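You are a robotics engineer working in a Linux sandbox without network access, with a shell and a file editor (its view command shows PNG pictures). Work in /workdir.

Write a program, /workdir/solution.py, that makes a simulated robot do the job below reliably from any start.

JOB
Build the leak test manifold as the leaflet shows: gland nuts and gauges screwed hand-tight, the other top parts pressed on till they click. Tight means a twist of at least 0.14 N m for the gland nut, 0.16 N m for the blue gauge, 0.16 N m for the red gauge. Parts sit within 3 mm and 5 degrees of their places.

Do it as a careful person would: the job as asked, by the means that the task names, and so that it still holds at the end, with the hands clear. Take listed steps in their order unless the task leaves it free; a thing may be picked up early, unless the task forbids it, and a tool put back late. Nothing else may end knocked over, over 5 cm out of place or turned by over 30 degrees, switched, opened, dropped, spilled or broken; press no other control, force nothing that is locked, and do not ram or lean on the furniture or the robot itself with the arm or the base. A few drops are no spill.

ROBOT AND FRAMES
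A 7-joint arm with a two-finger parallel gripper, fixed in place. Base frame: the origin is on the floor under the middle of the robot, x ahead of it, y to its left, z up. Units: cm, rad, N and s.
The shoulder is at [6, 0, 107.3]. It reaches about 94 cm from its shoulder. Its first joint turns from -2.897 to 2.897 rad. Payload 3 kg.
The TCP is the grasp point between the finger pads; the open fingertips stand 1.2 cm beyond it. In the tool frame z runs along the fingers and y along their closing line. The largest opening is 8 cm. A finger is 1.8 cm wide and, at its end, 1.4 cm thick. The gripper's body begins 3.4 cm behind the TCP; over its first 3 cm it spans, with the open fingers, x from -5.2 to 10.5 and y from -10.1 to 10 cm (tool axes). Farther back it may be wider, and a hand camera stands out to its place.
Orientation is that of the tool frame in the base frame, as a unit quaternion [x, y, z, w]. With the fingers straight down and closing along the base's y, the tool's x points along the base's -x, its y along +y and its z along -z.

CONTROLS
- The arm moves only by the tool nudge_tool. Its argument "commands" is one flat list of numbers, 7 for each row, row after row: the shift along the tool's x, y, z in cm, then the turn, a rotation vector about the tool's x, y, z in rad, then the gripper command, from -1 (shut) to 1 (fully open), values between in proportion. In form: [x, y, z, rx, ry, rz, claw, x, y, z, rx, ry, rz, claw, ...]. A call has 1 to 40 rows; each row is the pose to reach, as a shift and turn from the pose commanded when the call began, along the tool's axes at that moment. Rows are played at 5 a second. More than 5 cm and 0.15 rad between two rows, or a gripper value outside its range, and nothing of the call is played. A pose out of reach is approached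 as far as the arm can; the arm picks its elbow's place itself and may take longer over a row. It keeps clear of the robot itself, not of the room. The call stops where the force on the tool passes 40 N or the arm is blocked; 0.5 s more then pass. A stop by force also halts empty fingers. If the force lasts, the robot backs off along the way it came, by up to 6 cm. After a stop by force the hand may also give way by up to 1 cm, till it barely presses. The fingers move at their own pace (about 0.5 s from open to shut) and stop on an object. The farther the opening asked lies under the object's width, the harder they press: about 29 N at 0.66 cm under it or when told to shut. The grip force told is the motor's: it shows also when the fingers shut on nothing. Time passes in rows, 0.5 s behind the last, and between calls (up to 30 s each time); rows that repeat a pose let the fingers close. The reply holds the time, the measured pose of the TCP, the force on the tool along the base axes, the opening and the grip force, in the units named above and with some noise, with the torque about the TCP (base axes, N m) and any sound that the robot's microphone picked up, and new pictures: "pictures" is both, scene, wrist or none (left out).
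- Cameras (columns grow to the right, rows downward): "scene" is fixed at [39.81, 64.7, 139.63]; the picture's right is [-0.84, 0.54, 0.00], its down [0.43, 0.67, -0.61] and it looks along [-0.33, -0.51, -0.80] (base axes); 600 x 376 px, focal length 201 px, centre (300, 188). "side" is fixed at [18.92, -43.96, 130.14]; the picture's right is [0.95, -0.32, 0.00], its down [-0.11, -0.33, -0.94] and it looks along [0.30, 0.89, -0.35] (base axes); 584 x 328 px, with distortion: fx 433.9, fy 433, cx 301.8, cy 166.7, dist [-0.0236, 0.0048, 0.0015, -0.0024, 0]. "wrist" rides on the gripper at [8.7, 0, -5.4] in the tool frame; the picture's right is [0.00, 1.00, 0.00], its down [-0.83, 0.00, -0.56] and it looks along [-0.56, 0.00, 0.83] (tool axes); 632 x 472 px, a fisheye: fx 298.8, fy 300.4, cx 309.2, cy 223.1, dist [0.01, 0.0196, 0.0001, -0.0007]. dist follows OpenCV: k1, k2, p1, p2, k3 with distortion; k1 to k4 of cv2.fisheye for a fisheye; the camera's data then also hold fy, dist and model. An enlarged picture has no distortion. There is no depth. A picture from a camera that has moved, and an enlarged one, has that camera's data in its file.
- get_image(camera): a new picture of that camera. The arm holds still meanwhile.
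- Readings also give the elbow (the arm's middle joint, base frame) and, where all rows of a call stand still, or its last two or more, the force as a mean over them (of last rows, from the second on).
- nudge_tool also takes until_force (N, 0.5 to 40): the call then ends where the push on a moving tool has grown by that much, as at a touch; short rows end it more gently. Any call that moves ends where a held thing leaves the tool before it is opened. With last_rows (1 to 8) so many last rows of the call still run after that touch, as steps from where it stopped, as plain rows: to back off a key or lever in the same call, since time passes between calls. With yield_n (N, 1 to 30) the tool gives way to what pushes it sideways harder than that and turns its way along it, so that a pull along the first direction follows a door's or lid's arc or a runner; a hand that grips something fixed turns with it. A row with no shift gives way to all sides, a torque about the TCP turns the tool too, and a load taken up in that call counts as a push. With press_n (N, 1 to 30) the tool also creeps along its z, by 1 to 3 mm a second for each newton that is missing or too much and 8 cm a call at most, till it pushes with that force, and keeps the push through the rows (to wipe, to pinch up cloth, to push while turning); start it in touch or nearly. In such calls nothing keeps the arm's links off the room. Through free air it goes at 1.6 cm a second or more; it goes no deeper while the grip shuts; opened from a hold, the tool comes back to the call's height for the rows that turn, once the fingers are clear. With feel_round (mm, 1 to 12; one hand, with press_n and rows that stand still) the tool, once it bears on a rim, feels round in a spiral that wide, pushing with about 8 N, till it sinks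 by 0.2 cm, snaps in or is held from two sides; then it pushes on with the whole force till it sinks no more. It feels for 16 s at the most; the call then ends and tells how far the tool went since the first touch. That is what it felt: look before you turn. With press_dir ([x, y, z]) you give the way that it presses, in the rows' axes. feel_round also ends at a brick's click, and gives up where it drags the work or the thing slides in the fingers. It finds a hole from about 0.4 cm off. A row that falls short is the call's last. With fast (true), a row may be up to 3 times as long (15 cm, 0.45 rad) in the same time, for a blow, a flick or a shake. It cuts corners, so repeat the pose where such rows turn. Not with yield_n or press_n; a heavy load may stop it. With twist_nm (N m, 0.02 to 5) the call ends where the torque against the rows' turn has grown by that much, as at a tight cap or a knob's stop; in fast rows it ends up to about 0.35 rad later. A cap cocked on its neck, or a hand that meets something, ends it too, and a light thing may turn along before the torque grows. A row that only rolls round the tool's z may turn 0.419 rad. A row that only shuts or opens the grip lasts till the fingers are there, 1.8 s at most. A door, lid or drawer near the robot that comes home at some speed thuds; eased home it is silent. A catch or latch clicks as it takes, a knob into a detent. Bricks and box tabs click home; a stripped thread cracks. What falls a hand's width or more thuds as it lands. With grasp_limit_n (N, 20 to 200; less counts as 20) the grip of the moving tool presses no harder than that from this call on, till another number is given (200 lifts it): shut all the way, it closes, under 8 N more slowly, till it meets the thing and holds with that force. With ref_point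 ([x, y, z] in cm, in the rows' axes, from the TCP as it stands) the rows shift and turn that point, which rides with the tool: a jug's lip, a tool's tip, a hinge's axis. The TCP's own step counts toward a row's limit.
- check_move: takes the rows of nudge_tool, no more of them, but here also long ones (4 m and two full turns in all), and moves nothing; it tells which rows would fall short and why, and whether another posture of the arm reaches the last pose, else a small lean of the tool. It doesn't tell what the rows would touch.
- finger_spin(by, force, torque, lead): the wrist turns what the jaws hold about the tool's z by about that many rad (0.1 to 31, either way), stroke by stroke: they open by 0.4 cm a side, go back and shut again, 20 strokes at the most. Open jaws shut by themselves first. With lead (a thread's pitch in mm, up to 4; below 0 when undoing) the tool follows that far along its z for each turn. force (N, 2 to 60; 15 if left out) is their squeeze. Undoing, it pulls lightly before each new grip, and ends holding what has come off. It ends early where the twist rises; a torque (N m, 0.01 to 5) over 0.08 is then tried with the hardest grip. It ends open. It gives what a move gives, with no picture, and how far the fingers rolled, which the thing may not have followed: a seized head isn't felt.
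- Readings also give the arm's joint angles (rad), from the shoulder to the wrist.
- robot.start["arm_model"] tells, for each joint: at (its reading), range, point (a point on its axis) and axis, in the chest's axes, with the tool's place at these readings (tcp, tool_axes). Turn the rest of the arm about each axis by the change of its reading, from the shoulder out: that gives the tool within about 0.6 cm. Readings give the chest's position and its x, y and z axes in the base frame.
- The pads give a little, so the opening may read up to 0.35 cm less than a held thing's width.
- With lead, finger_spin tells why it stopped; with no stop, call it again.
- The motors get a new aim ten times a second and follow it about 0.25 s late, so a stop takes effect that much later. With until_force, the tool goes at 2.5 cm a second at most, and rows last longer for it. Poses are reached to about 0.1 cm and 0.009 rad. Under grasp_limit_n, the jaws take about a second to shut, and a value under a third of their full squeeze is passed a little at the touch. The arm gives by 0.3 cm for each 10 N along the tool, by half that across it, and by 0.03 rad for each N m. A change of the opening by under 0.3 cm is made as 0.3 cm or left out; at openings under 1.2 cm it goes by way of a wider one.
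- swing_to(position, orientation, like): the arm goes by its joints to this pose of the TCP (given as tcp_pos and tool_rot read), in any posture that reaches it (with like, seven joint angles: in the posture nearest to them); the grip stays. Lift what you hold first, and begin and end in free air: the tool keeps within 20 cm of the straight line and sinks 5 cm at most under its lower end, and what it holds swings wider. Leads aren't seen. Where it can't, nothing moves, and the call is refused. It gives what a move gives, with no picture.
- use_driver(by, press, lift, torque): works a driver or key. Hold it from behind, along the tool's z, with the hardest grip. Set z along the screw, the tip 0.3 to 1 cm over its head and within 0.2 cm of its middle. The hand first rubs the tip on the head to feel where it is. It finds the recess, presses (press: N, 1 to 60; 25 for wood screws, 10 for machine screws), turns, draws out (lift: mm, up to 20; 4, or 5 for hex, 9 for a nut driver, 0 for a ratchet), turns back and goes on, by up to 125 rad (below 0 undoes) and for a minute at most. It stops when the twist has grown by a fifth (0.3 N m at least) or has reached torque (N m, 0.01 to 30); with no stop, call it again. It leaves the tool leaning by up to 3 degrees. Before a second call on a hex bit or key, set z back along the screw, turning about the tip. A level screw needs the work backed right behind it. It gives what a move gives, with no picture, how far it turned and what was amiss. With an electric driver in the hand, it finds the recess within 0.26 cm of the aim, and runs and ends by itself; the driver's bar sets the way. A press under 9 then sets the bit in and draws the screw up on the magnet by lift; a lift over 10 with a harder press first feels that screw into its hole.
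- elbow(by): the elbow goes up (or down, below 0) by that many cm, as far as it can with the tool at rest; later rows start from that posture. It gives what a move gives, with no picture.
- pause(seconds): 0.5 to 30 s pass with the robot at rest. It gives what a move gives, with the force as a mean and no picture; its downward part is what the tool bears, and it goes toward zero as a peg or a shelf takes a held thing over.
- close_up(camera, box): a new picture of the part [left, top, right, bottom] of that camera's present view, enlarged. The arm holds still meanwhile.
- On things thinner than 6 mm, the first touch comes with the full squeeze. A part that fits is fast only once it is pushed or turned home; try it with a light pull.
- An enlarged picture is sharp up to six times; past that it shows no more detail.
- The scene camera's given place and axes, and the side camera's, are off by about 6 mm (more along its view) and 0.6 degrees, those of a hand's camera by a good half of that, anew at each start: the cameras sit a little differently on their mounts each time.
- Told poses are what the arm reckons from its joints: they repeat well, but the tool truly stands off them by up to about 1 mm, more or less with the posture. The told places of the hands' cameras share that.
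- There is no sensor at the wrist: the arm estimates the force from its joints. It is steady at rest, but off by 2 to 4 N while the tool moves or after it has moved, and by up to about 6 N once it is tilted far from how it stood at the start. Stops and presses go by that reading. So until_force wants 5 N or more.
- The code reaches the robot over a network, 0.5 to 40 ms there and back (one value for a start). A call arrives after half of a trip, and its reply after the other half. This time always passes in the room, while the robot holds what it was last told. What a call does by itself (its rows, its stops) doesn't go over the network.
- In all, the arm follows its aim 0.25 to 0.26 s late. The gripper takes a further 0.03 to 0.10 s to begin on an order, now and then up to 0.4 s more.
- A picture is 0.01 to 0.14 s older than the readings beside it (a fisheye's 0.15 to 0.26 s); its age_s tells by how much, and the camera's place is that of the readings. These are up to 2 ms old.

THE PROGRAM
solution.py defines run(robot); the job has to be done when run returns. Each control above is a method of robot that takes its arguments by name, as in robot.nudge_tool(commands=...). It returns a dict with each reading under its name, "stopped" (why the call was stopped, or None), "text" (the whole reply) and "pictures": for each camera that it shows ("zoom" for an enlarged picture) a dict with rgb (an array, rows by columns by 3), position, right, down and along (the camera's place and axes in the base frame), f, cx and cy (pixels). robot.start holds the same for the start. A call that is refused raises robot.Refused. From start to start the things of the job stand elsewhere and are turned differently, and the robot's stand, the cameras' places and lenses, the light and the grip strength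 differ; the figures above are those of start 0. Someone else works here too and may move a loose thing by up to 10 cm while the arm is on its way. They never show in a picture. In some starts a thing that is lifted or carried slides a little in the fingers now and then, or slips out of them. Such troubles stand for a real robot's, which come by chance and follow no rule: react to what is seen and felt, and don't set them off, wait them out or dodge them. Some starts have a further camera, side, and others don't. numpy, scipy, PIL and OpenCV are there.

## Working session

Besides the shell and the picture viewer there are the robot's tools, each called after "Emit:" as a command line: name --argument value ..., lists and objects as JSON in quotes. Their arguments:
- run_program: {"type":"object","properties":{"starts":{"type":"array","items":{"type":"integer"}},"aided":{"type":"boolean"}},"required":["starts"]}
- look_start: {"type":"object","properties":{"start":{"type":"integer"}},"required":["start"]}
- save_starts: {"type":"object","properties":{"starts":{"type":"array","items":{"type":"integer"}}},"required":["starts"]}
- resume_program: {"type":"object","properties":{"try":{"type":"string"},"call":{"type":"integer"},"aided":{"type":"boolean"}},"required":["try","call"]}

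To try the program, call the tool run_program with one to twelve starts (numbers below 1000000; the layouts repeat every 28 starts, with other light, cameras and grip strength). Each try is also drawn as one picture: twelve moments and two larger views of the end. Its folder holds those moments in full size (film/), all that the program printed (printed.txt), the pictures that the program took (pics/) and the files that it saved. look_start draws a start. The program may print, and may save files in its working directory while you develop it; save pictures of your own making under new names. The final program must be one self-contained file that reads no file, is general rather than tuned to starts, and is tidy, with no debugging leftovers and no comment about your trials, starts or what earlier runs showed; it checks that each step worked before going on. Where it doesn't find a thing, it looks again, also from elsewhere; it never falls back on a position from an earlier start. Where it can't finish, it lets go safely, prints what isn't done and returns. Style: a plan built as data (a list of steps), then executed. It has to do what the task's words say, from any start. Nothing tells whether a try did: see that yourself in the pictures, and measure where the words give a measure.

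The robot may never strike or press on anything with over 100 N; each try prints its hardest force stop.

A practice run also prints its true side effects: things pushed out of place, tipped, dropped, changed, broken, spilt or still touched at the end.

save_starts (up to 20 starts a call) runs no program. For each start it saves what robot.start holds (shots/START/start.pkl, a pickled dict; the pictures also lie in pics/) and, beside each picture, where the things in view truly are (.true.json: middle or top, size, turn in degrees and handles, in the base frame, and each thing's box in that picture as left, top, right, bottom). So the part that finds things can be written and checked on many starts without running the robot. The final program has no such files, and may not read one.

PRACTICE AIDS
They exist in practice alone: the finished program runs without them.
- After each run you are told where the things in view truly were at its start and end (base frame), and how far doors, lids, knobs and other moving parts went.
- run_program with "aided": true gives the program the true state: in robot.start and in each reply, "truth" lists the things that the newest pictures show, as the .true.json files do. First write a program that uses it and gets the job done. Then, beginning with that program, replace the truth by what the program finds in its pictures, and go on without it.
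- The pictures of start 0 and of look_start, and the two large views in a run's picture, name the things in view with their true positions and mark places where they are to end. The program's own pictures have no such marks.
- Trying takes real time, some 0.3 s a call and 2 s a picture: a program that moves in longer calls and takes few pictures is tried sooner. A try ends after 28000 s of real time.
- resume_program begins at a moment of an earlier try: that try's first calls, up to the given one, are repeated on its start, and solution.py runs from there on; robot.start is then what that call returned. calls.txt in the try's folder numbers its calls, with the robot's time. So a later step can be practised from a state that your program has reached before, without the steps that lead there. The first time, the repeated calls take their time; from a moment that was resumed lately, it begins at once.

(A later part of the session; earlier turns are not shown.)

```bash
cd /workdir && cat dev/p0_geometry.py dev/p1_arm.py dev/p3_room.py
```

```text
from collections import namedtuple
from copy import copy
from functools import cached_property, lru_cache
from itertools import product

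import cv2
import numpy as np
from scipy import ndimage
from scipy.optimize import least_squares
from scipy.spatial import ConvexHull
from scipy.spatial.transform import Rotation

UP = np.array([0.0, 0.0, 1.0])
LEVEL = np.eye(3)[:2]
BENCH = 84.0
MAT = BENCH + 0.2
PLATE = MAT + 4.4
TIP = 1.2


def unit(v):
    v = np.asarray(v, float)
    return v / np.maximum(np.linalg.norm(v, axis=-1, keepdims=True), 1e-9)


def dot(a, b):
    return np.sum(a * b, axis=-1)


def turn(vector):
    """Rotation matrix of a rotation vector."""
    return Rotation.from_rotvec(vector).as_matrix()


def heading(angle):
    return np.array([np.cos(angle), np.sin(angle), 0.0])


def wrap(angle, period=2 * np.pi):
    return (angle + period / 2) % period - period / 2


def angle_between(a, b):
    return np.arccos(np.clip(dot(unit(a), unit(b)), -1.0, 1.0))


def swing(a, b):
    """The shortest rotation vector that takes direction a to direction b."""
    return unit(np.cross(a, b)) * angle_between(a, b)


def axes_along(axis):
    """Axes of which the third is this one and the second is level."""
    side = unit(np.cross(UP, axis) + [0.0, 1e-6, 0.0])
    return np.stack([np.cross(side, axis), side, axis], -1)


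def turn_size(a, b):
    """The angle between two orientations."""
    return np.arccos(np.clip((np.sum(a * b, axis=(-1, -2)) - 1) / 2, -1.0, 1.0))


def hand_down(yaw, lean=0.0):
    """Tool axes with the camera looking toward yaw; lean > 0 lifts the camera's side."""
    c, s = np.cos(yaw), np.sin(yaw)
    return np.array([[-c, -s, 0.0], [-s, c, 0.0], [0.0, 0.0, -1.0]]) @ turn([0.0, lean, 0.0])


class View:
    """A picture with its camera; mount corrects the told place of the hand's camera."""

    def __init__(self, picture, mount=None):
        self.picture = picture
        self.rgb = picture["rgb"]
        self.set_mount(np.zeros(6) if mount is None else mount)

    def set_mount(self, mount):
        told = np.array([self.picture[k] for k in ("right", "down", "along")], float).T
        self.mount = mount
        self.origin = np.asarray(self.picture["position"], float) + told @ mount[:3]
        self.axes = told @ turn(mount[3:])

    @cached_property
    def shade(self):
        return cv2.GaussianBlur(self.rgb.astype(np.float32) + 12, (0, 0), 0.8)

    def pixel(self, point):
        """The size of a pixel at this point."""
        return max((point - self.origin) @ self.axes[:, 2], 1.0) / self.picture["f"]

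    def shrunk(self, factor):
        size = np.maximum(np.round(np.array(self.rgb.shape[1::-1]) * min(factor, 1.0)), 2).astype(int)
        kx, ky = size / self.rgb.shape[1::-1]
        pic = self.picture
        return View(dict(pic, rgb=cv2.resize(self.rgb, tuple(size), interpolation=cv2.INTER_AREA),
                         f=pic["f"] * kx, fy=pic.get("fy", pic["f"]) * ky,
                         cx=(pic["cx"] + 0.5) * kx - 0.5, cy=(pic["cy"] + 0.5) * ky - 0.5), self.mount)

    def in_tool(self, position, axes):
        """The same view in the frame of a tool at this pose."""
        turned = {name: np.asarray(self.picture[name]) @ axes for name in ("right", "down", "along")}
        return View(dict(self.picture, position=(self.picture["position"] - position) @ axes, **turned), self.mount)

    def slide(self, point, pixel, ways):
        """The point moved along two ways till it is seen at this pixel."""
        for _ in range(4):
            seen = self.project(point + np.vstack([np.zeros(3), 0.01 * ways]))
            point = point + np.linalg.lstsq((seen[1:] - seen[0]).T / 0.01, pixel - seen[0], rcond=None)[0] @ ways
        return point

    def project(self, points):
        pic = self.picture
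        q = (np.asarray(points, float) - self.origin) @ self.axes
        depth = np.maximum(q[..., 2], 1e-3)
        x, y = q[..., 0] / depth, q[..., 1] / depth
        r2 = x * x + y * y
        if pic.get("model") == "fisheye":
            r = np.sqrt(r2) + 1e-9
            t = np.arctan(r)
            scale = t * np.polyval([*pic["dist"][::-1], 1.0], t * t) / r
            x, y = x * scale, y * scale
        elif "dist" in pic:
            k1, k2, p1, p2, k3 = pic["dist"]
            scale = np.polyval([k3, k2, k1, 1.0], np.minimum(r2, 2.0))
            x, y = (x * scale + 2 * p1 * x * y + p2 * (r2 + 2 * x * x),
                    y * scale + p1 * (r2 + 2 * y * y) + 2 * p2 * x * y)
        return np.stack([x * pic["f"] + pic["cx"], y * pic.get("fy", pic["f"]) + pic["cy"]], -1)

    def sees(self, points, margin=1.0):
        pixels = self.project(points)
        size = np.array(self.rgb.shape[1::-1])
        ahead = unit(points - self.origin) @ self.axes[:, 2] > 0.35
        return ahead & np.all((pixels > margin) & (pixels < size - 1 - margin), axis=-1)


class Frame:
    """A place and a turn about the vertical."""

    def __init__(self, place, yaw):
        self.place, self.yaw, self.axes = np.array(place, float), yaw, turn(yaw * UP)

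    def at(self, points):
        return self.place + np.asarray(points, float) @ self.axes.T

    def local(self, points):
        return (points - self.place) @ self.axes

    def moved(self, change):
        return Frame(self.place + [change[0], change[1], 0.0], self.yaw + change[2])


class Arm:
    """The robot's moves, given as poses of the TCP in the base frame."""

    def __init__(self, robot):
        self.robot = robot
        self.state = robot.start
        self.opening, self.clicks = 8.0, 0
        self.mount = np.zeros(6)
        model = robot.start["arm_model"]
        points, axes = np.array(model["point"]), np.array(model["axis"])
        tool = np.array(model["tool_axes"]).T
        self.shoulder = points[0] + robot.start["chest position"]
        self.upper = np.linalg.norm(points[3] - points[1])
        self.fore = np.linalg.norm(points[4] - points[3])
        self.fore_skew = angle_between(points[4] - points[3], axes[4])
        wrist = (points[5] - model["tcp"]) @ tool
        self.hand_length, self.wrist_offset = -wrist[2], np.hypot(wrist[0], wrist[1])
        self.roll_zero = wrap(model["at"][6] - np.arctan2(-wrist[1], wrist[0]))
        self.ranges = np.array(model["range"])
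        self.lens = robot.start["pictures"]["wrist"]
        camera = View(self.lens)
        self.camera_at = (camera.origin - self.position) @ tool
        self.camera_axes = tool.T @ camera.axes

    @property
    def position(self):
        return np.array(self.state["tcp_pos"], float)

    @property
    def axes(self):
        return Rotation.from_quat(self.state["tool_rot"]).as_matrix()

    def posture(self, position, axes):
        """Elbow-up posture for poses: elbow, wrist, stretch left, the wrist's bend, its forward part and its roll."""
        z = axes[..., 2]
        toward = unit((position - self.shoulder) * [1, 1, 0])
        fore_axis = unit(toward - UP)
        for _ in range(5):
            # A wrist that is nearly straight stays untwisted, as the elbow takes over the sideways lean.
            straight = 1.2 * np.clip(1 - angle_between(fore_axis, z) / 0.9, 0, 1)[..., None]
            lead = fore_axis + straight * np.cross(z, np.cross(UP, toward))
            back = -unit(lead - dot(lead, z)[..., None] * z)
            wrist = position - self.hand_length * z + self.wrist_offset * back
            span = np.linalg.norm(wrist - self.shoulder, axis=-1)
            out = unit(wrist - self.shoulder)
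            over = unit(UP - out[..., 2:] * out)
            cosine = (span ** 2 + self.fore ** 2 - self.upper ** 2) / (2 * span * self.fore)
            dip = np.arccos(np.clip(cosine, -1.0, 1.0))[..., None]
            elbow = wrist - self.fore * (np.cos(dip) * out - np.sin(dip) * over)
            fore_axis = np.cos(dip + self.fore_skew) * out - np.sin(dip + self.fore_skew) * over
        roll = self.roll_zero + np.arctan2(-dot(back, axes[..., 1]), dot(back, axes[..., 0]))
        middle, side = self.ranges[6].mean(), np.cross(out, over)
        forward, sideways = dot(z, np.cross(fore_axis, side)), dot(z, side)
        return dict(elbow=elbow, wrist=wrist, stretch=self.upper + self.fore - span, span=span,
                    bend=angle_between(fore_axis, z), forward=forward + 0.3 * np.abs(sideways),
                    roll=middle + wrap(roll - middle))

    def strain(self, positions, axes):
        """How near poses are to the arm's limits: 0 at ease, infinite beyond them."""
        pose, (low, high) = self.posture(positions, axes), self.ranges[6]
        room = np.stack([(pose["stretch"] - 1.0) / 4, (pose["span"] - 21) / 8, (pose["forward"] + 0.2) / 0.6,
                         (2.25 - pose["bend"]) / 0.3, (pose["roll"] - low + 0.3) / 0.8,
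                         (high + 0.3 - pose["roll"]) / 0.8], -1)
        return np.where(room.min(-1) < 0, np.inf, (np.clip(1 - room, 0, 1) ** 2).sum(-1))

    def path(self, start, goal, step):
        """Poses from start to goal; far goals are reached round the shoulder, with the wrist's roll in its range."""
        (p0, r0), (p1, r1) = start, goal
        lean = swing(r0[:, 2], r1[:, 2])
        rest = (turn(lean) @ r0).T @ r1
        spin = np.arctan2(rest[1, 0], rest[0, 0])
        a, b = p0 - self.shoulder, p1 - self.shoulder
        sweep = wrap(np.arctan2(b[1], b[0]) - np.arctan2(a[1], a[0]))
        roll, reading = self.posture(p0, r0)["roll"], self.state["joint angles"][6]
        if abs(wrap(roll - reading)) < 0.8:
            roll = reading + wrap(roll - reading)
        if turn_size(r0, r1) > 0.3 or abs(sweep) > 0.3:
            spin += 2 * np.pi * np.round((self.posture(p1, r1)["roll"] - roll - sweep - spin) / (2 * np.pi))
        length = max(np.linalg.norm(b - a), abs(sweep) * max(np.hypot(*a[:2]), np.hypot(*b[:2])))
        count = int(np.ceil(max(length / step, np.hypot(np.linalg.norm(lean), spin) / 0.105, 1)))
        poses = []
        for t in np.arange(1, count + 1) / count:
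            p = p0 + t * (p1 - p0)
            if abs(sweep) > 0.3:
                radius = (1 - t) * np.hypot(*a[:2]) + t * np.hypot(*b[:2])
                p[:2] = (self.shoulder + radius * heading(np.arctan2(a[1], a[0]) + t * sweep))[:2]
            poses.append((p, turn(t * lean) @ r0 @ turn([0.0, 0.0, t * spin])))
        return poses

    def note(self, reply):
        self.state = reply
        self.clicks += "snap" in str(reply.get("heard"))
        return reply["stopped"]

    def play(self, poses, **options):
        """Goes through these poses; tells why it stopped, if it did."""
        p0, r0 = self.position, self.axes
        rows = [[*((p - p0) @ r0), *Rotation.from_matrix(r0.T @ r).as_rotvec(), self.opening / 4 - 1] for p, r in poses]
        return self.note(self.robot.nudge_tool(commands=np.ravel(rows).tolist(), **options))

    def stay(self, rows, **options):
        return self.play([(self.position, self.axes)] * rows, **options)

    def move(self, position, axes=None, step=3.5, **options):
        """Goes to a pose; tells why it didn't get there, if so."""
        goal, misses = (position, self.axes if axes is None else axes), 0
        while misses < 3:
            poses = self.path((self.position, self.axes), goal, step)
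            rows = (poses + poses[-1:])[:28]
            if self.play(rows, **options):
                return self.state["stopped"]
            if np.linalg.norm(self.position - rows[-1][0]) > 0.6 or turn_size(self.axes, rows[-1][1]) > 0.04:
                misses += 1
            elif len(poses) < 28:
                return None
        return "the arm fell short"

    def settle(self, position, axes):
        """Takes out what is left of the way to a pose."""
        for _ in range(3):
            if np.linalg.norm(self.position - position) > 0.04 or turn_size(self.axes, axes) > 0.01:
                self.move(position, axes, 1.0)

    def set_jaws(self, opening):
        self.opening = opening
        self.stay(3)

    def camera(self):
        """The hand's camera where it is told to be now, without a picture."""
        axes = self.axes @ self.camera_axes
        return View(dict(self.lens, position=self.position + self.axes @ self.camera_at,
                         right=axes[:, 0], down=axes[:, 1], along=axes[:, 2]), self.mount)

    def look(self):
        return View(self.robot.get_image(camera="wrist")["pictures"]["wrist"], self.mount)

    def zoom(self, points, margin=6.0):
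        """An enlarged picture that holds these points."""
        lens = self.camera()
        pixels = lens.project(points).reshape(-1, 2)
        size = np.array(self.lens["rgb"].shape[1::-1])
        half = np.clip(np.ptp(pixels, axis=0).max() / 2 + margin, size[0] / 12, size[1] / 2 - 1)
        middle = np.clip((pixels.min(0) + pixels.max(0)) / 2, half, size - half)
        box = [int(round(v)) for v in (*(middle - half), *(middle + half))]
        return View(dict(self.robot.close_up(camera="wrist", box=box)["pictures"]["zoom"], lens=lens.picture), self.mount)


class Solid:
    """A box with three half sizes, or a cylinder round its third axis with two."""

    def __init__(self, centre, axes, half):
        self.centre, self.axes, self.half = np.asarray(centre, float), axes, np.asarray(half, float)
        self.extent = np.abs(axes) @ self.half[[0, -2, -1]]

    def skin(self, margin=0.0):
        """Points on the solid's edges, grown by a margin."""
        half = self.half + margin
        if len(half) == 2:
            points = np.vstack([circle(UP * side * half[1], half[0], 16)[:, 0] for side in (-1, 1)])
        else:
            points = lattice(*np.c_[-half, half], 6.0)
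        return self.centre + points @ self.axes.T

    def inside(self, points):
        """How far points are within a level box's outline, seen from above."""
        return (self.half[:2] - np.abs((points - self.centre) @ self.axes)[..., :2]).min(-1)

    def gap(self, points):
        q = np.abs((points - self.centre) @ self.axes)
        if len(self.half) == 2:
            q = np.stack([np.hypot(q[..., 0], q[..., 1]), q[..., 2]], -1)
        q = q - self.half
        return np.linalg.norm(np.maximum(q, 0), axis=-1) + np.minimum(q.max(-1), 0)


def gap_to(solids, points, cap=3.0):
    """Each point's distance to the nearest solid, counted up to cap."""
    flat = points.reshape(-1, 3)
    gaps = np.full(len(flat), cap)
    x, y, z = np.ascontiguousarray(flat.T)
    firsts, lasts = (np.array([solid.centre + way * (solid.extent + cap) for solid in solids]) for way in (-1, 1))
    for k in np.flatnonzero(np.all((firsts < [x.max(), y.max(), z.max()]) & (lasts > [x.min(), y.min(), z.min()]), 1)):
        first, last = firsts[k], lasts[k]
        near = np.flatnonzero((z < last[2]) & (x > first[0]) & (x < last[0]) & (y > first[1]) & (y < last[1]))
        if len(near):
            gaps[near] = np.minimum(gaps[near], solids[k].gap(flat[near]))
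    return gaps.reshape(points.shape[:-1])


def lattice(xs, ys, zs, step):
    """Points on the faces of a box."""
    ticks = [np.linspace(a, b, int(np.ceil(abs(b - a) / step)) + 1) for a, b in (xs, ys, zs)]
    points = np.stack(np.meshgrid(*ticks), -1).reshape(-1, 3)
    return points[np.any(np.isclose(points, points.min(0)) | np.isclose(points, points.max(0)), axis=1)]


HAND_BODY = np.vstack([lattice((-2.2, 2.2), (-10.2, 10.2), (-3.4, -3.4), 0.9),
                       lattice((-2.8, 2.8), (-10.2, 10.2), (-10.5, -6.0), 2.8),
                       lattice((-5.2, -2.9), (-3.0, 3.0), (-4.7, -4.7), 1.2),
                       lattice((-5.2, -5.2), (-3.0, 3.0), (-8.5, -6.0), 1.5),
                       lattice((-1.3, 1.3), (-1.4, 1.4), (-1.2, 1.2), 1.4) @ turn([0, 0.59, 0]) + [9.6, 0, -6.7],
                       lattice((4.0, 7.0), (-1.4, 1.4), (-6.5, -6.5), 1.5)])
FINGER = np.vstack([lattice((-0.9, 0.9), (0.0, 1.4), (0.0, TIP), 0.6),
                    lattice((-0.9, 0.9), (0.0, 1.6), (-0.7, -0.7), 0.9),
                    lattice((-1.0, 1.0), (0.3, 2.1), (-1.5, -1.5), 1.0),
                    lattice((-1.1, 1.1), (0.8, 2.6), (-2.4, -2.4), 1.1)])
HAND_CORNERS = np.array([(-5.2, 3.0, -4.7), (2.2, 10.2, -3.4), (-2.2, 10.2, -3.4), (9.85, 1.4, -5.0), (11.35, 1.4, -7.0)])


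def fingers(opening):
    """Points on the fingers, for one opening or for several."""
    one = FINGER + np.multiply.outer(opening, [[0.0, 0.5, 0.0]])
    return np.concatenate([one, one * [1, -1, 1]], -2)


def placed(points, positions, axes):
    """Points of the tool frame at each of some poses."""
    return positions[:, None] + points @ np.swapaxes(axes, 1, 2)
```

```bash
cd /workdir && cat dev/p5_parts.py dev/p6_see.py dev/p7_bench.py
```

```text
class Kind:
    """A part's shape: its outline from the middle of its foot to the middle of its top.

    Each entry is (radius, height, material of the piece that ends there); hexagonal pieces have "hex" added.
    The waists are the stretches that the fingers may take: (from height, to height, radius).
    """

    def __init__(self, name, key, entries, waists, tilts=(0, 90, 180)):
        self.name, self.key, self.waists, self.tilts = name, key, waists, np.radians(tilts)
        self.profile = np.array([(0.0, 0.0)] + [entry[:2] for entry in entries])
        self.materials = [entry[2] for entry in entries]
        hexagonal = np.array([len(entry) > 3 for entry in entries])
        self.hexagonal = np.r_[hexagonal, False] | np.r_[False, hexagonal]
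        self.radius, self.height = self.profile.max(0)
        self.size = np.hypot(self.radius, self.height / 2)
        angles = np.linspace(0, 2 * np.pi, 36, endpoint=False)[:, None] + [0.0, 0.01]
        radii = self.profile[:, :1, None] / np.where(self.hexagonal[:, None, None], np.cos(wrap(angles, np.pi / 3)), 1)
        heights = self.profile[:, 1:, None] - self.height / 2 + 0 * radii
        self.rims = np.stack([radii * np.cos(angles), radii * np.sin(angles), heights], -1)
        self.drums, widest = [], radii.max((1, 2))
        for k in np.flatnonzero(np.diff(self.profile[:, 1]) > 0.06):
            (low, high), radius = self.profile[k:k + 2, 1], widest[k:k + 2].max()
            if self.drums and abs(radius - self.drums[-1][2]) < 0.11:
                low, _, before = self.drums.pop()
                radius = max(radius, before)
            self.drums.append((low, high, radius))

    def rest_height(self, tilt):
        """How high the middle is when the part rests with this tilt."""
        radii, heights = self.profile.T
        return np.max(radii * abs(np.sin(tilt)) - (heights - self.height / 2) * np.cos(tilt))


def gauge(colour):
    return Kind(colour + " gauge", colour, [
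        (0.6, 0, "brass"), (0.6, 0.9, "brass side"), (0.7, 0.9, "brass"), (0.7, 1.9, "brass side"), (2.3, 1.9, colour),
        (2.6, 2.2, colour), (2.6, 4.25, colour), (2.5, 4.36, colour), (2.22, 4.36, colour), (2.2, 4.2, colour),
        (0, 4.2, "white")], [(2.2, 4.25, 2.6)], (0, 46, 90, 180))


def coupler(colour, radius):
    return Kind(colour + " coupler", colour, [
        (radius - 0.55, 0, "hole"), (radius, 0, "steel side"), (radius, 1.6, "steel side"), (radius - 0.04, 1.6, "steel side"),
        (radius - 0.04, 3.65, colour), (radius - 0.3, 3.9, colour), (0.53, 3.9, colour), (0.53, 4.6, "brass side"),
        (0, 4.6, "brass")], [(0.0, 3.65, radius)], (0, 90))


def handwheel(colour):
    return Kind(colour + " handwheel", colour, [
        (0.42, 0, "hole"), (0.85, 0, colour), (0.85, 0.8, colour), (1.8, 0.8, colour), (1.8, 1.85, colour),
        (1.61, 2.0, colour), (0.47, 2.0, colour), (0.47, 2.05, "steel"), (0, 2.05, "steel")],
        [(0.8, 1.85, 1.8)], (0, 45, 90, 180))


SEAT = Kind("valve seat", "white", [
    (0.3, 0, "hole"), (0.6, 0, "white"), (0.7, 0.1, "white side"), (0.7, 1.1, "white side"), (0.6, 1.2, "white"),
    (0.32, 1.2, "white"), (0, 1.2, "hole")], [(0.0, 1.2, 0.7)], (0, 90))
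SPINDLE = Kind("valve spindle", "steel", [
    (0.58, 0, "steel"), (0.7, 0.13, "steel side"), (0.7, 0.57, "steel side"), (0.7, 0.79, "black"),
    (0.7, 1.32, "steel side"), (0.39, 1.36, "steel"), (0.39, 3.27, "steel side"), (0.27, 3.4, "steel"),
    (0, 3.4, "steel")], [(1.4, 3.3, 0.39), (0.0, 1.4, 0.7)], (0, 97))
NUT = Kind("gland nut", "brass", [
    (0.9, 0, "hole"), (1.3, 0, "brass"), (1.3, 1.4, "brass side", "hex"), (0.45, 1.4, "brass"), (0, 1.4, "hole")],
    [(0.0, 1.4, 1.45)])
STRAINER = Kind("gauze strainer", "brass", [
    (0.85, 0, "brass"), (0.9, 0.15, "brass side"), (0.9, 2.05, "gauze"), (0.87, 2.2, "brass side"),
    (0.68, 2.2, "brass"), (0, 2.2, "inside")], [(0.0, 2.2, 0.9)])
VENT = Kind("safety vent", "green", [
    (0.45, 0, "brass"), (0.45, 0.9, "brass side"), (0.75, 0.9, "brass side"), (0.75, 1.75, "brass side", "hex"),
    (0.73, 1.75, "brass side"), (0.73, 3.55, "green"), (0.58, 3.7, "green"), (0, 3.7, "green")], [(0.9, 3.55, 0.8)])
RING = Kind("sight ring", "black", [
    (1.25, 0, "hole"), (1.6, 0, "black"), (1.66, 0.1, "black"), (1.66, 1.3, "black"), (1.55, 1.4, "black"),
    (0.96, 1.4, "black"), (0, 1.4, "glass")], [(0.0, 1.4, 1.66)])
GAUGES = [gauge("blue"), gauge("red")]
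COUPLERS = [coupler("blue", 1.2), coupler("red", 1.35)]
HANDWHEELS = [handwheel("blue"), handwheel("yellow"), handwheel("red")]
KINDS = [SEAT, SPINDLE, NUT, STRAINER, VENT, RING, *GAUGES, *COUPLERS, *HANDWHEELS]


class Part:
    """A part with its middle and its axes, of which the third runs from foot to top."""

    def __init__(self, kind, centre, axes, quality=0.0):
        self.kind, self.centre, self.axes, self.quality = kind, np.asarray(centre, float), axes, quality

    @property
    def tilt(self):
        return angle_between(self.axes[:, 2], UP)

    def at(self, points):
        return self.centre + points @ self.axes.T

    def moved(self, shift, rotation=(0, 0, 0)):
        return Part(self.kind, self.centre + shift, turn(rotation) @ self.axes, self.quality)

    def carried(self, position, axes):
        """A part given in the tool frame, with the tool at this pose."""
        return Part(self.kind, position + axes @ self.centre, axes @ self.axes, self.quality)

    def in_tool(self, position, axes):
        return self.carried(-position @ axes, axes.T)

    @cached_property
    def solids(self):
        return [Solid(self.at(UP * (low + high - self.kind.height) / 2), self.axes, (radius, (high - low) / 2))
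                for low, high, radius in self.kind.drums]

    def paint(self, view, corner, shape):
        """A picture of which piece of the outline (from 1 on) is seen at each pixel."""
        rims = np.round((view.project(self.at(self.kind.rims[:, :, 0])) - corner) * 16).astype(np.int32)
        level = (view.origin - self.centre) @ self.axes[:, 2] + self.kind.height / 2
        below = self.kind.profile[:-1, 1] + self.kind.profile[1:, 1] < 2 * level
        canvas = np.zeros(shape, np.uint8)
        for k in [*np.flatnonzero(below), *np.flatnonzero(~below)[::-1]]:
            cv2.fillConvexPoly(canvas, cv2.convexHull(rims[k:k + 2].reshape(-1, 2)), int(k) + 1, shift=4)
        return canvas

    def edges(self, view, hidden=None):
        """The rims and outlines that the picture should show, in the part's own frame."""
        rims = self.kind.rims
        eye = (view.origin - self.centre) @ self.axes
        sideways = (rims[:, :, 0, :2] @ [-eye[1], eye[0]]) / (eye[:2] @ eye[:2] - rims[:, :, 0, :2] @ eye[:2] + 1e-6)
        curves, owners = [rims[1:-1].reshape(-1, 2, 3)], [np.repeat(np.arange(1, len(rims) - 1), 36)]
        for k in np.flatnonzero(np.diff(self.kind.profile[:, 1]) > 0.2):
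            if np.hypot(*eye[:2]) > 1.5 * self.kind.radius:
                for side in (sideways[k].argmin(), sideways[k].argmax()):
                    count = int(np.linalg.norm(rims[k + 1, side, 0] - rims[k, side, 0]) * 8) + 1
                    curves.append(outline(rims[k:k + 2, side, 0], count)[:count])
                    owners.append(np.full(count, k + 0.5))
        curve, owners = np.concatenate(curves), np.concatenate(owners)
        pixels = view.project(self.at(curve))
        across = 1.5 * unit(pixels[:, 1] - pixels[:, 0])[:, ::-1] * [1, -1]
        pieces = self.paint(view, 0, view.rgb.shape[:2])
        one, other = (sample(pieces, np.round(pixels[:, 0] + way * across)) for way in (-1, 1))
        seen = (one != other) & (np.minimum(np.abs(one - 0.5 - owners), np.abs(other - 0.5 - owners)) < 0.6)
        if hidden is not None:
            seen &= sample(hidden.astype(np.uint8), pixels[:, 0]) == 0
        return curve[seen & view.sees(self.at(curve[:, 0]), 3)]


def fit_part(view, part, hidden, loose, reaches):
    """The part moved onto the picture's edges; loose tells how freely it may shift and turn on each axis."""
    pixel, change = view.pixel(part.centre), np.zeros(6)
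    for reach in np.maximum(np.array(reaches) / pixel, 1.5):
        curve = part.moved(change[:3], change[3:]).edges(view, hidden)
        if len(curve) < 12:
            break
        edges = find_edges(view, part.moved(change[:3], change[3:]).at(curve), reach)
        scale = max(0.5, reach / 4)
        change = solve(lambda x: np.r_[edge_misses(view, part.moved(x[:3], x[3:]).at(curve), edges) / scale,
                                       np.tile(0.5 * x / loose, 8)], change, 1.0)
    return part.moved(change[:3], change[3:])


def part_support(view, part, hidden, within):
    curve = part.edges(view, hidden)
    return edge_support(view, part.at(curve), max(within / view.pixel(part.centre), 0.6)) if len(curve) > 12 else 0.0


# The looks of each material: usual redness, blueness and brightness, then the spread of each.
LOOKS = {
    "mat": [(0.30, -0.19, 4.1, 0.03, 0.03, 0.18), (0.27, -0.16, 3.7, 0.04, 0.04, 0.25)],
    "wood": [(0.19, -0.32, 5.05, 0.03, 0.055, 0.16), (0.24, -0.46, 4.65, 0.035, 0.08, 0.25),
             (0.09, -0.22, 5.4, 0.06, 0.08, 0.15)],
    "white": [(0.0, -0.03, 5.35, 0.025, 0.03, 0.22)],
    "white side": [(0.06, -0.07, 4.55, 0.05, 0.035, 0.32)],
    "steel": [(-0.01, 0.01, 4.95, 0.03, 0.03, 0.4)],
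    "steel side": [(0.01, 0.0, 4.7, 0.04, 0.035, 0.42), (0.2, -0.13, 3.8, 0.09, 0.07, 0.4)],
    "brass": [(0.11, -0.39, 4.9, 0.04, 0.07, 0.32), (0.01, -0.17, 5.55, 0.03, 0.1, 0.16)],
    "brass side": [(0.37, -0.45, 3.5, 0.08, 0.16, 0.3), (0.14, -0.45, 4.5, 0.06, 0.12, 0.45)],
    "gauze": [(0.18, -0.17, 3.7, 0.06, 0.06, 0.25)],
    "hole": [(0.2, -0.22, 3.1, 0.11, 0.2, 0.5), (0.02, -0.06, 4.2, 0.04, 0.04, 0.45)],
    "inside": [(0.16, -0.45, 3.8, 0.05, 0.12, 0.6)],
    "black": [(0.08, -0.07, 3.6, 0.045, 0.035, 0.45), (0.23, -0.14, 3.25, 0.06, 0.04, 0.3)],
    "glass": [(0.09, -0.06, 3.95, 0.04, 0.035, 0.28)],
    "blue": [(-0.46, 0.56, 4.5, 0.17, 0.13, 0.38)],
    "red": [(1.25, 0.0, 4.3, 0.3, 0.08, 0.4)],
    "yellow": [(0.2, -1.25, 4.75, 0.06, 0.32, 0.33)],
    "green": [(-0.72, -0.55, 4.2, 0.2, 0.12, 0.38)]}
# These may mirror or show what lies round them, so another colour counts little against them.
UNSURE = {"steel side", "brass side", "gauze", "hole", "inside", "glass"}


def tones(rgb):
    """Redness, blueness and brightness of each pixel, with the light's cast and the exposure taken out."""
    logs = np.log(rgb.astype(np.float32) + 8)
    values = np.stack([logs[..., 0] - logs[..., 1], logs[..., 2] - logs[..., 1], logs.mean(-1)], -1)
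    classes = colour_classes(rgb)
    casts = np.concatenate([values[classes[name] > 0.8] - LOOKS[name][0][:3] for name in ("mat", "wood")])
    return values - (np.median(casts, 0) if len(casts) > 0.02 * values[..., 0].size else 0.0)


def likeness(values, material):
    """The log of how likely these tones are for the material."""
    return np.max([-np.log(look[3:]).sum() - 4.5 * np.log1p((((values - look[:3]) / look[3:]) ** 2).sum(-1) / 6)
                   for look in LOOKS[material]], 0)


def cover(view, solids, margin=0.0):
    """The pixels that show any of these solids."""
    canvas = np.zeros(view.rgb.shape[:2], np.uint8)
    for solid in solids:
        points = solid.skin(margin)
        points = points[(points - view.origin) @ view.axes[:, 2] > 1.0]
        if len(points):
            cv2.fillConvexPoly(canvas, cv2.convexHull(np.round(view.project(points)).astype(np.int32)), 1)
    return canvas > 0


def ground_under(view):
    """The point of the mat's level that each pixel of an enlarged picture looks at."""
    pic = view.picture
    rows, columns = np.indices(view.rgb.shape[:2])
    rays = np.stack([(columns - pic["cx"]) / pic["f"], (rows - pic["cy"]) / pic.get("fy", pic["f"]), 0 * rows + 1], -1)
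    rays = rays @ view.axes.T
    return view.origin + rays * (MAT - view.origin[2]) / np.minimum(rays[..., 2:], -0.05)


def crop(image, corner, size):
    return cv2.warpAffine(image, np.c_[np.eye(2), -corner], (size, size), flags=cv2.INTER_NEAREST)


class Evidence:
    """How much each pixel of a picture speaks for each material rather than for what lies behind it."""

    def __init__(self, view, coarse, backgrounds, blind, rest):
        self.sharp, self.view, self.rest = view, coarse, rest
        self.hidden = cv2.resize(blind.astype(np.uint8), view.rgb.shape[1::-1], interpolation=cv2.INTER_NEAREST)
        values = tones(coarse.rgb)
        odds = {name: likeness(values, name) for name in LOOKS}
        behind = np.max([np.where(where, odds[name], -np.inf) for name, where in backgrounds], 0)
        rival = np.maximum(behind, np.max(list(odds.values()), 0) - 3.0)
        self.maps = {name: (np.maximum(odds[name] - rival, -0.8 if name in UNSURE else -2.5) * ~blind).astype(np.float32)
                     for name in LOOKS}

    def shows(self, part):
        """The share of a part that nothing hides."""
        return 1.0 - self.hidden[cover(self.sharp, part.solids)].mean()

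    def explain(self, part):
        """Takes a known part's pixels out of the evidence."""
        rest = ~cover(self.view, part.solids, 0.15)
        for image in self.maps.values():
            image *= rest

    def match(self, part, reach):
        """Where the part fits best within reach: the weight of evidence, its share of the most, and the pixel."""
        pixel = self.view.pixel(part.centre)
        half, reach = int(1.35 * part.kind.size / pixel) + 2, int(reach / pixel) + 1
        middle = self.view.project(part.centre)
        corner = np.round(middle) - half
        pieces = part.paint(self.view, corner, (2 * half + 1,) * 2)
        materials = np.array([""] + part.kind.materials)
        score = 0.0
        for name in sorted(set(part.kind.materials)):
            window = crop(self.maps[name], corner - reach, 2 * (half + reach) + 1)
            score = score + cv2.matchTemplate(window, (materials == name).astype(np.float32)[pieces], cv2.TM_CCORR)
        best = np.unravel_index(score.argmax(), score.shape)
        return score[best] * pixel ** 2, score[best] / (3.0 * max(np.count_nonzero(pieces), 1)), middle + best[::-1] - reach

    def best(self, parts, reach, ways=LEVEL):
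        """The weight of evidence for the likeliest of these poses, and the part moved to where it fits."""
        weight, quality, pixel, part = max(((*self.match(part, reach), part) for part in parts), key=lambda m: m[0])
        return weight, Part(part.kind, self.view.slide(part.centre, pixel, ways), part.axes, quality)

    def resting(self, kind, tilt, place, reach):
        """The same for a part that rests with this tilt near this place."""
        part = Part(kind, place + UP * kind.rest_height(tilt), turn([0.0, tilt, 0.0]))
        leaning = abs(np.sin(tilt)) > 0.1
        part = self.best([part.moved(0.0, UP * yaw) for yaw in np.arange(16 if leaning else 1) * np.pi / 8], reach)[1]
        ray = part.centre - self.view.origin
        part = part.moved(ray * (self.rest(part) - part.centre[2]) / ray[2])
        return self.best([part.moved(0.0, UP * yaw) for yaw in (np.linspace(-0.2, 0.2, 7) if leaning else [0.0])], 0.5)

    def refine(self, part, loose, reaches):
        """The part fitted to the edges, and the share of its edges that the picture bears out."""
        spins = np.arange(8) * np.pi / 24 if part.kind.hexagonal.any() else [0.0]
        part = max((part.moved(0.0, spin * part.axes[:, 2]) for spin in spins),
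                   key=lambda spun: part_support(self.sharp, spun, self.hidden, reaches[0] / 1.5))
        part = fit_part(self.sharp, part, self.hidden, loose, reaches)
        return part_support(self.sharp, part, self.hidden, reaches[-1] / 2), part

    def identify(self, kinds, place, reach, loose=0.02):
        """The likeliest part of these kinds that rests near this place, with how well it fits."""
        guesses = [self.resting(kind, tilt, place, reach or kind.size) for kind in kinds for tilt in kind.tilts]
        guesses.sort(key=lambda guess: -guess[0])
        rated = []
        for weight, part in guesses[:4]:
            if weight >= min(guesses[0][0], 0.55 * guesses[0][0]):
                support, part = self.refine(part, np.array([0.3, 0.3, 0.02, loose, loose, 0.3]), (0.15, 0.09))
                part.quality = np.sqrt(max(part.quality, 0.0) * support)
                rated.append((weight * (0.15 + support) * (1.0 if part.tilt < 2.0 else 0.75), part))
        return max(rated, key=lambda guess: guess[0])[1]

    def find_parts(self, kinds):
        """All that looks like one of these kinds of part."""
        ground, found = ground_under(self.view), []
        pixel = self.view.pixel(ground[tuple(np.array(ground.shape[:2]) // 2)])
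        untried = np.ones(ground.shape[:2], np.uint8)
        for _ in range(40):
            keys = {key: cv2.GaussianBlur(np.maximum(self.maps[key], 0), (0, 0), 0.3 / pixel)
                    for key in {kind.key for kind in kinds}}
            interest = np.max(list(keys.values()), 0) * untried
            spot = np.array(np.unravel_index(interest.argmax(), interest.shape)[::-1])
            if interest.max() < 0.4:
                break
            cv2.circle(untried, spot.tolist(), int(0.9 / pixel), 0, -1)
            near = int(2.0 / pixel)
            likely = [kind for kind in kinds if crop(keys[kind.key], spot - near, 2 * near).max() > 0.3]
            part = self.identify(likely, self.view.slide(ground[spot[1], spot[0]] + UP, spot, LEVEL) - UP, None)
            if part.quality > 0.15:
                found.append(part)
                self.explain(part)
        return found


FREE_ROWS = 280


class Bench:
    """What is known of the workplace: the fixed things, the loose parts and the parts already fitted."""

    def __init__(self, manifold):
        """At first all is taken as covered, and higher behind the manifold."""
        self.manifold, self.loose, self.fitted = manifold, [], []
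        self.ground = [Solid(self.at(0, 0, BENCH - 50), manifold.axes, (200, 200, 50))]
        self.fixed = [self.box(0, 0, (200, 200), BENCH + 10), self.box(0, 44, (200, 28), BENCH + 27)]

    def furnish(self, manifold, views):
        """Finds the mat, the rack, the leaflet and the bench's edge; what lies farther off is kept clear of."""
        self.manifold = manifold
        self.mat = find_slab(views, "mat", MAT_HALF, Frame(self.at(0, -6, BENCH), manifold.yaw))
        self.rack = find_slab(views, "white", RACK, Frame(self.at(26, 0), manifold.yaw))
        self.leaflet = find_leaflet(views, manifold)
        self.block, self.foot = self.box(0, 0, (13.1, 5.2), PLATE), self.box(0, 0, (15.5, 5.8), MAT + 1.0)
        self.ground.append(self.mat)
        bosses = [(at, 1.03) for at in VALVES] + [(at, 0.67) for at in NIPPLES] + [(STRAINER_PORT, 1.2)]
        self.bosses = [Solid(manifold.at([u, v, 0.0]), manifold.axes, (radius, top)) for (u, v, top), radius in bosses]
        bolts = [self.box(u, v, (0.6, 0.6), MAT + 1.5) for u, v, _ in rectangle(14.3, 4.7)]
        unknown = [self.box(72, 0, (30, 60), BENCH + 14), self.box(0, 50, (100, 30), BENCH + 10),
                   self.box(74, 44, (30, 30), BENCH + 27)]
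        self.fixed = [self.block, self.foot, self.rack, self.leaflet, *self.bosses, *bolts, *unknown]
        grid, votes = ground_grid(manifold.place, 55.0, 0.3, MAT), 0.0
        for view in views:
            pixels = view.project(grid)
            classes = colour_classes(sample(view.rgb, pixels))
            seen = view.sees(grid) & (pixels[..., 1] < FREE_ROWS)
            votes = votes + seen * (np.minimum(classes["mat"] + classes["wood"], 1.0) - 0.5)
        labels = ndimage.label(ndimage.binary_opening(ndimage.binary_closing(votes > 0, iterations=2)))[0]
        top = grid[labels == np.bincount(labels[labels > 0], minlength=1).argmax()]
        self.sides = ConvexHull(np.vstack([top, self.mat.skin(1.0)])[:, :2]).equations

    def at(self, u, v, height=MAT):
        return self.manifold.at([u, v, height - PLATE])

    def area(self, u, v, half_u, half_v):
        return self.at(u, v) + rectangle(half_u, half_v) @ self.manifold.axes.T

    def box(self, u, v, half, top):
        """A solid from just within the bench up, along the manifold's axes."""
        height = top - BENCH + 0.1
        return Solid(self.at(u, v, top - height / 2), self.manifold.axes, (*half, height / 2))

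    def inland(self, points):
        """How far the points are from the bench's edge."""
        return -(points[..., :2] @ self.sides[:, :2].T + self.sides[:, 2]).max(-1)

    def things(self, but=None):
        """The solids of all that stands on the bench."""
        return self.fixed + [solid for part in self.loose + self.fitted if part is not but for solid in part.solids]

    def rest(self, part):
        """The height of a part's middle when it rests where it is; the rack has holes for the gauges' stems."""
        level = MAT if self.mat.inside(part.centre) > -0.2 else BENCH
        if self.rack.inside(part.centre) > 0:
            level = MAT + (0.7 if part.kind in GAUGES and part.tilt < 0.3 else RACK[2])
        return level + part.kind.rest_height(part.tilt)

    def evidence(self, view):
        pixel = view.pixel(ground_under(view.shrunk(0.0)).mean((0, 1)))
        sharp, coarse = (view.shrunk(pixel * detail) for detail in (45, 10))
        ground = ground_under(coarse)
        inside, rack = self.mat.inside(ground), cover(coarse, [self.rack], 0.2)
        known = [self.block, self.foot, self.leaflet] + [solid for part in self.fitted for solid in part.solids]
        blind = cover(coarse, known, 0.2) | (self.inland(ground) < 0.4)
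        blind |= View(view.picture["lens"], view.mount).project(ground)[..., 1] > FREE_ROWS
        backgrounds = [("mat", inside > -1.0), ("wood", inside < 0.7)]
        backgrounds += [(name, rack) for name in ("white", "white side", "hole")]
        return Evidence(sharp, coarse, backgrounds, blind, self.rest)

    def update(self, view, kinds):
        """Takes in what a picture shows of the loose parts; gives the parts found in it."""
        evidence = self.evidence(view)

        def in_sight(part):
            return view.sees(part.centre, 0.9 * part.kind.size / view.pixel(part.centre)) and evidence.shows(part) > 0.5

        found = [part for part in evidence.find_parts(kinds) if in_sight(part)]
        for part in self.loose:
            part.quality *= 0.35 if in_sight(part) else 1.0
        kept = []
        for part in sorted(self.loose + found, key=lambda part: -part.quality):
            apart = all(np.hypot(*(part.centre - other.centre)[:2]) > 0.8 * (part.kind.radius + other.kind.radius)
                        for other in kept)
            kept += [part] * bool(apart and part.quality > 0.1)
        self.loose = kept
        return [part for part in found if part in kept]
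```

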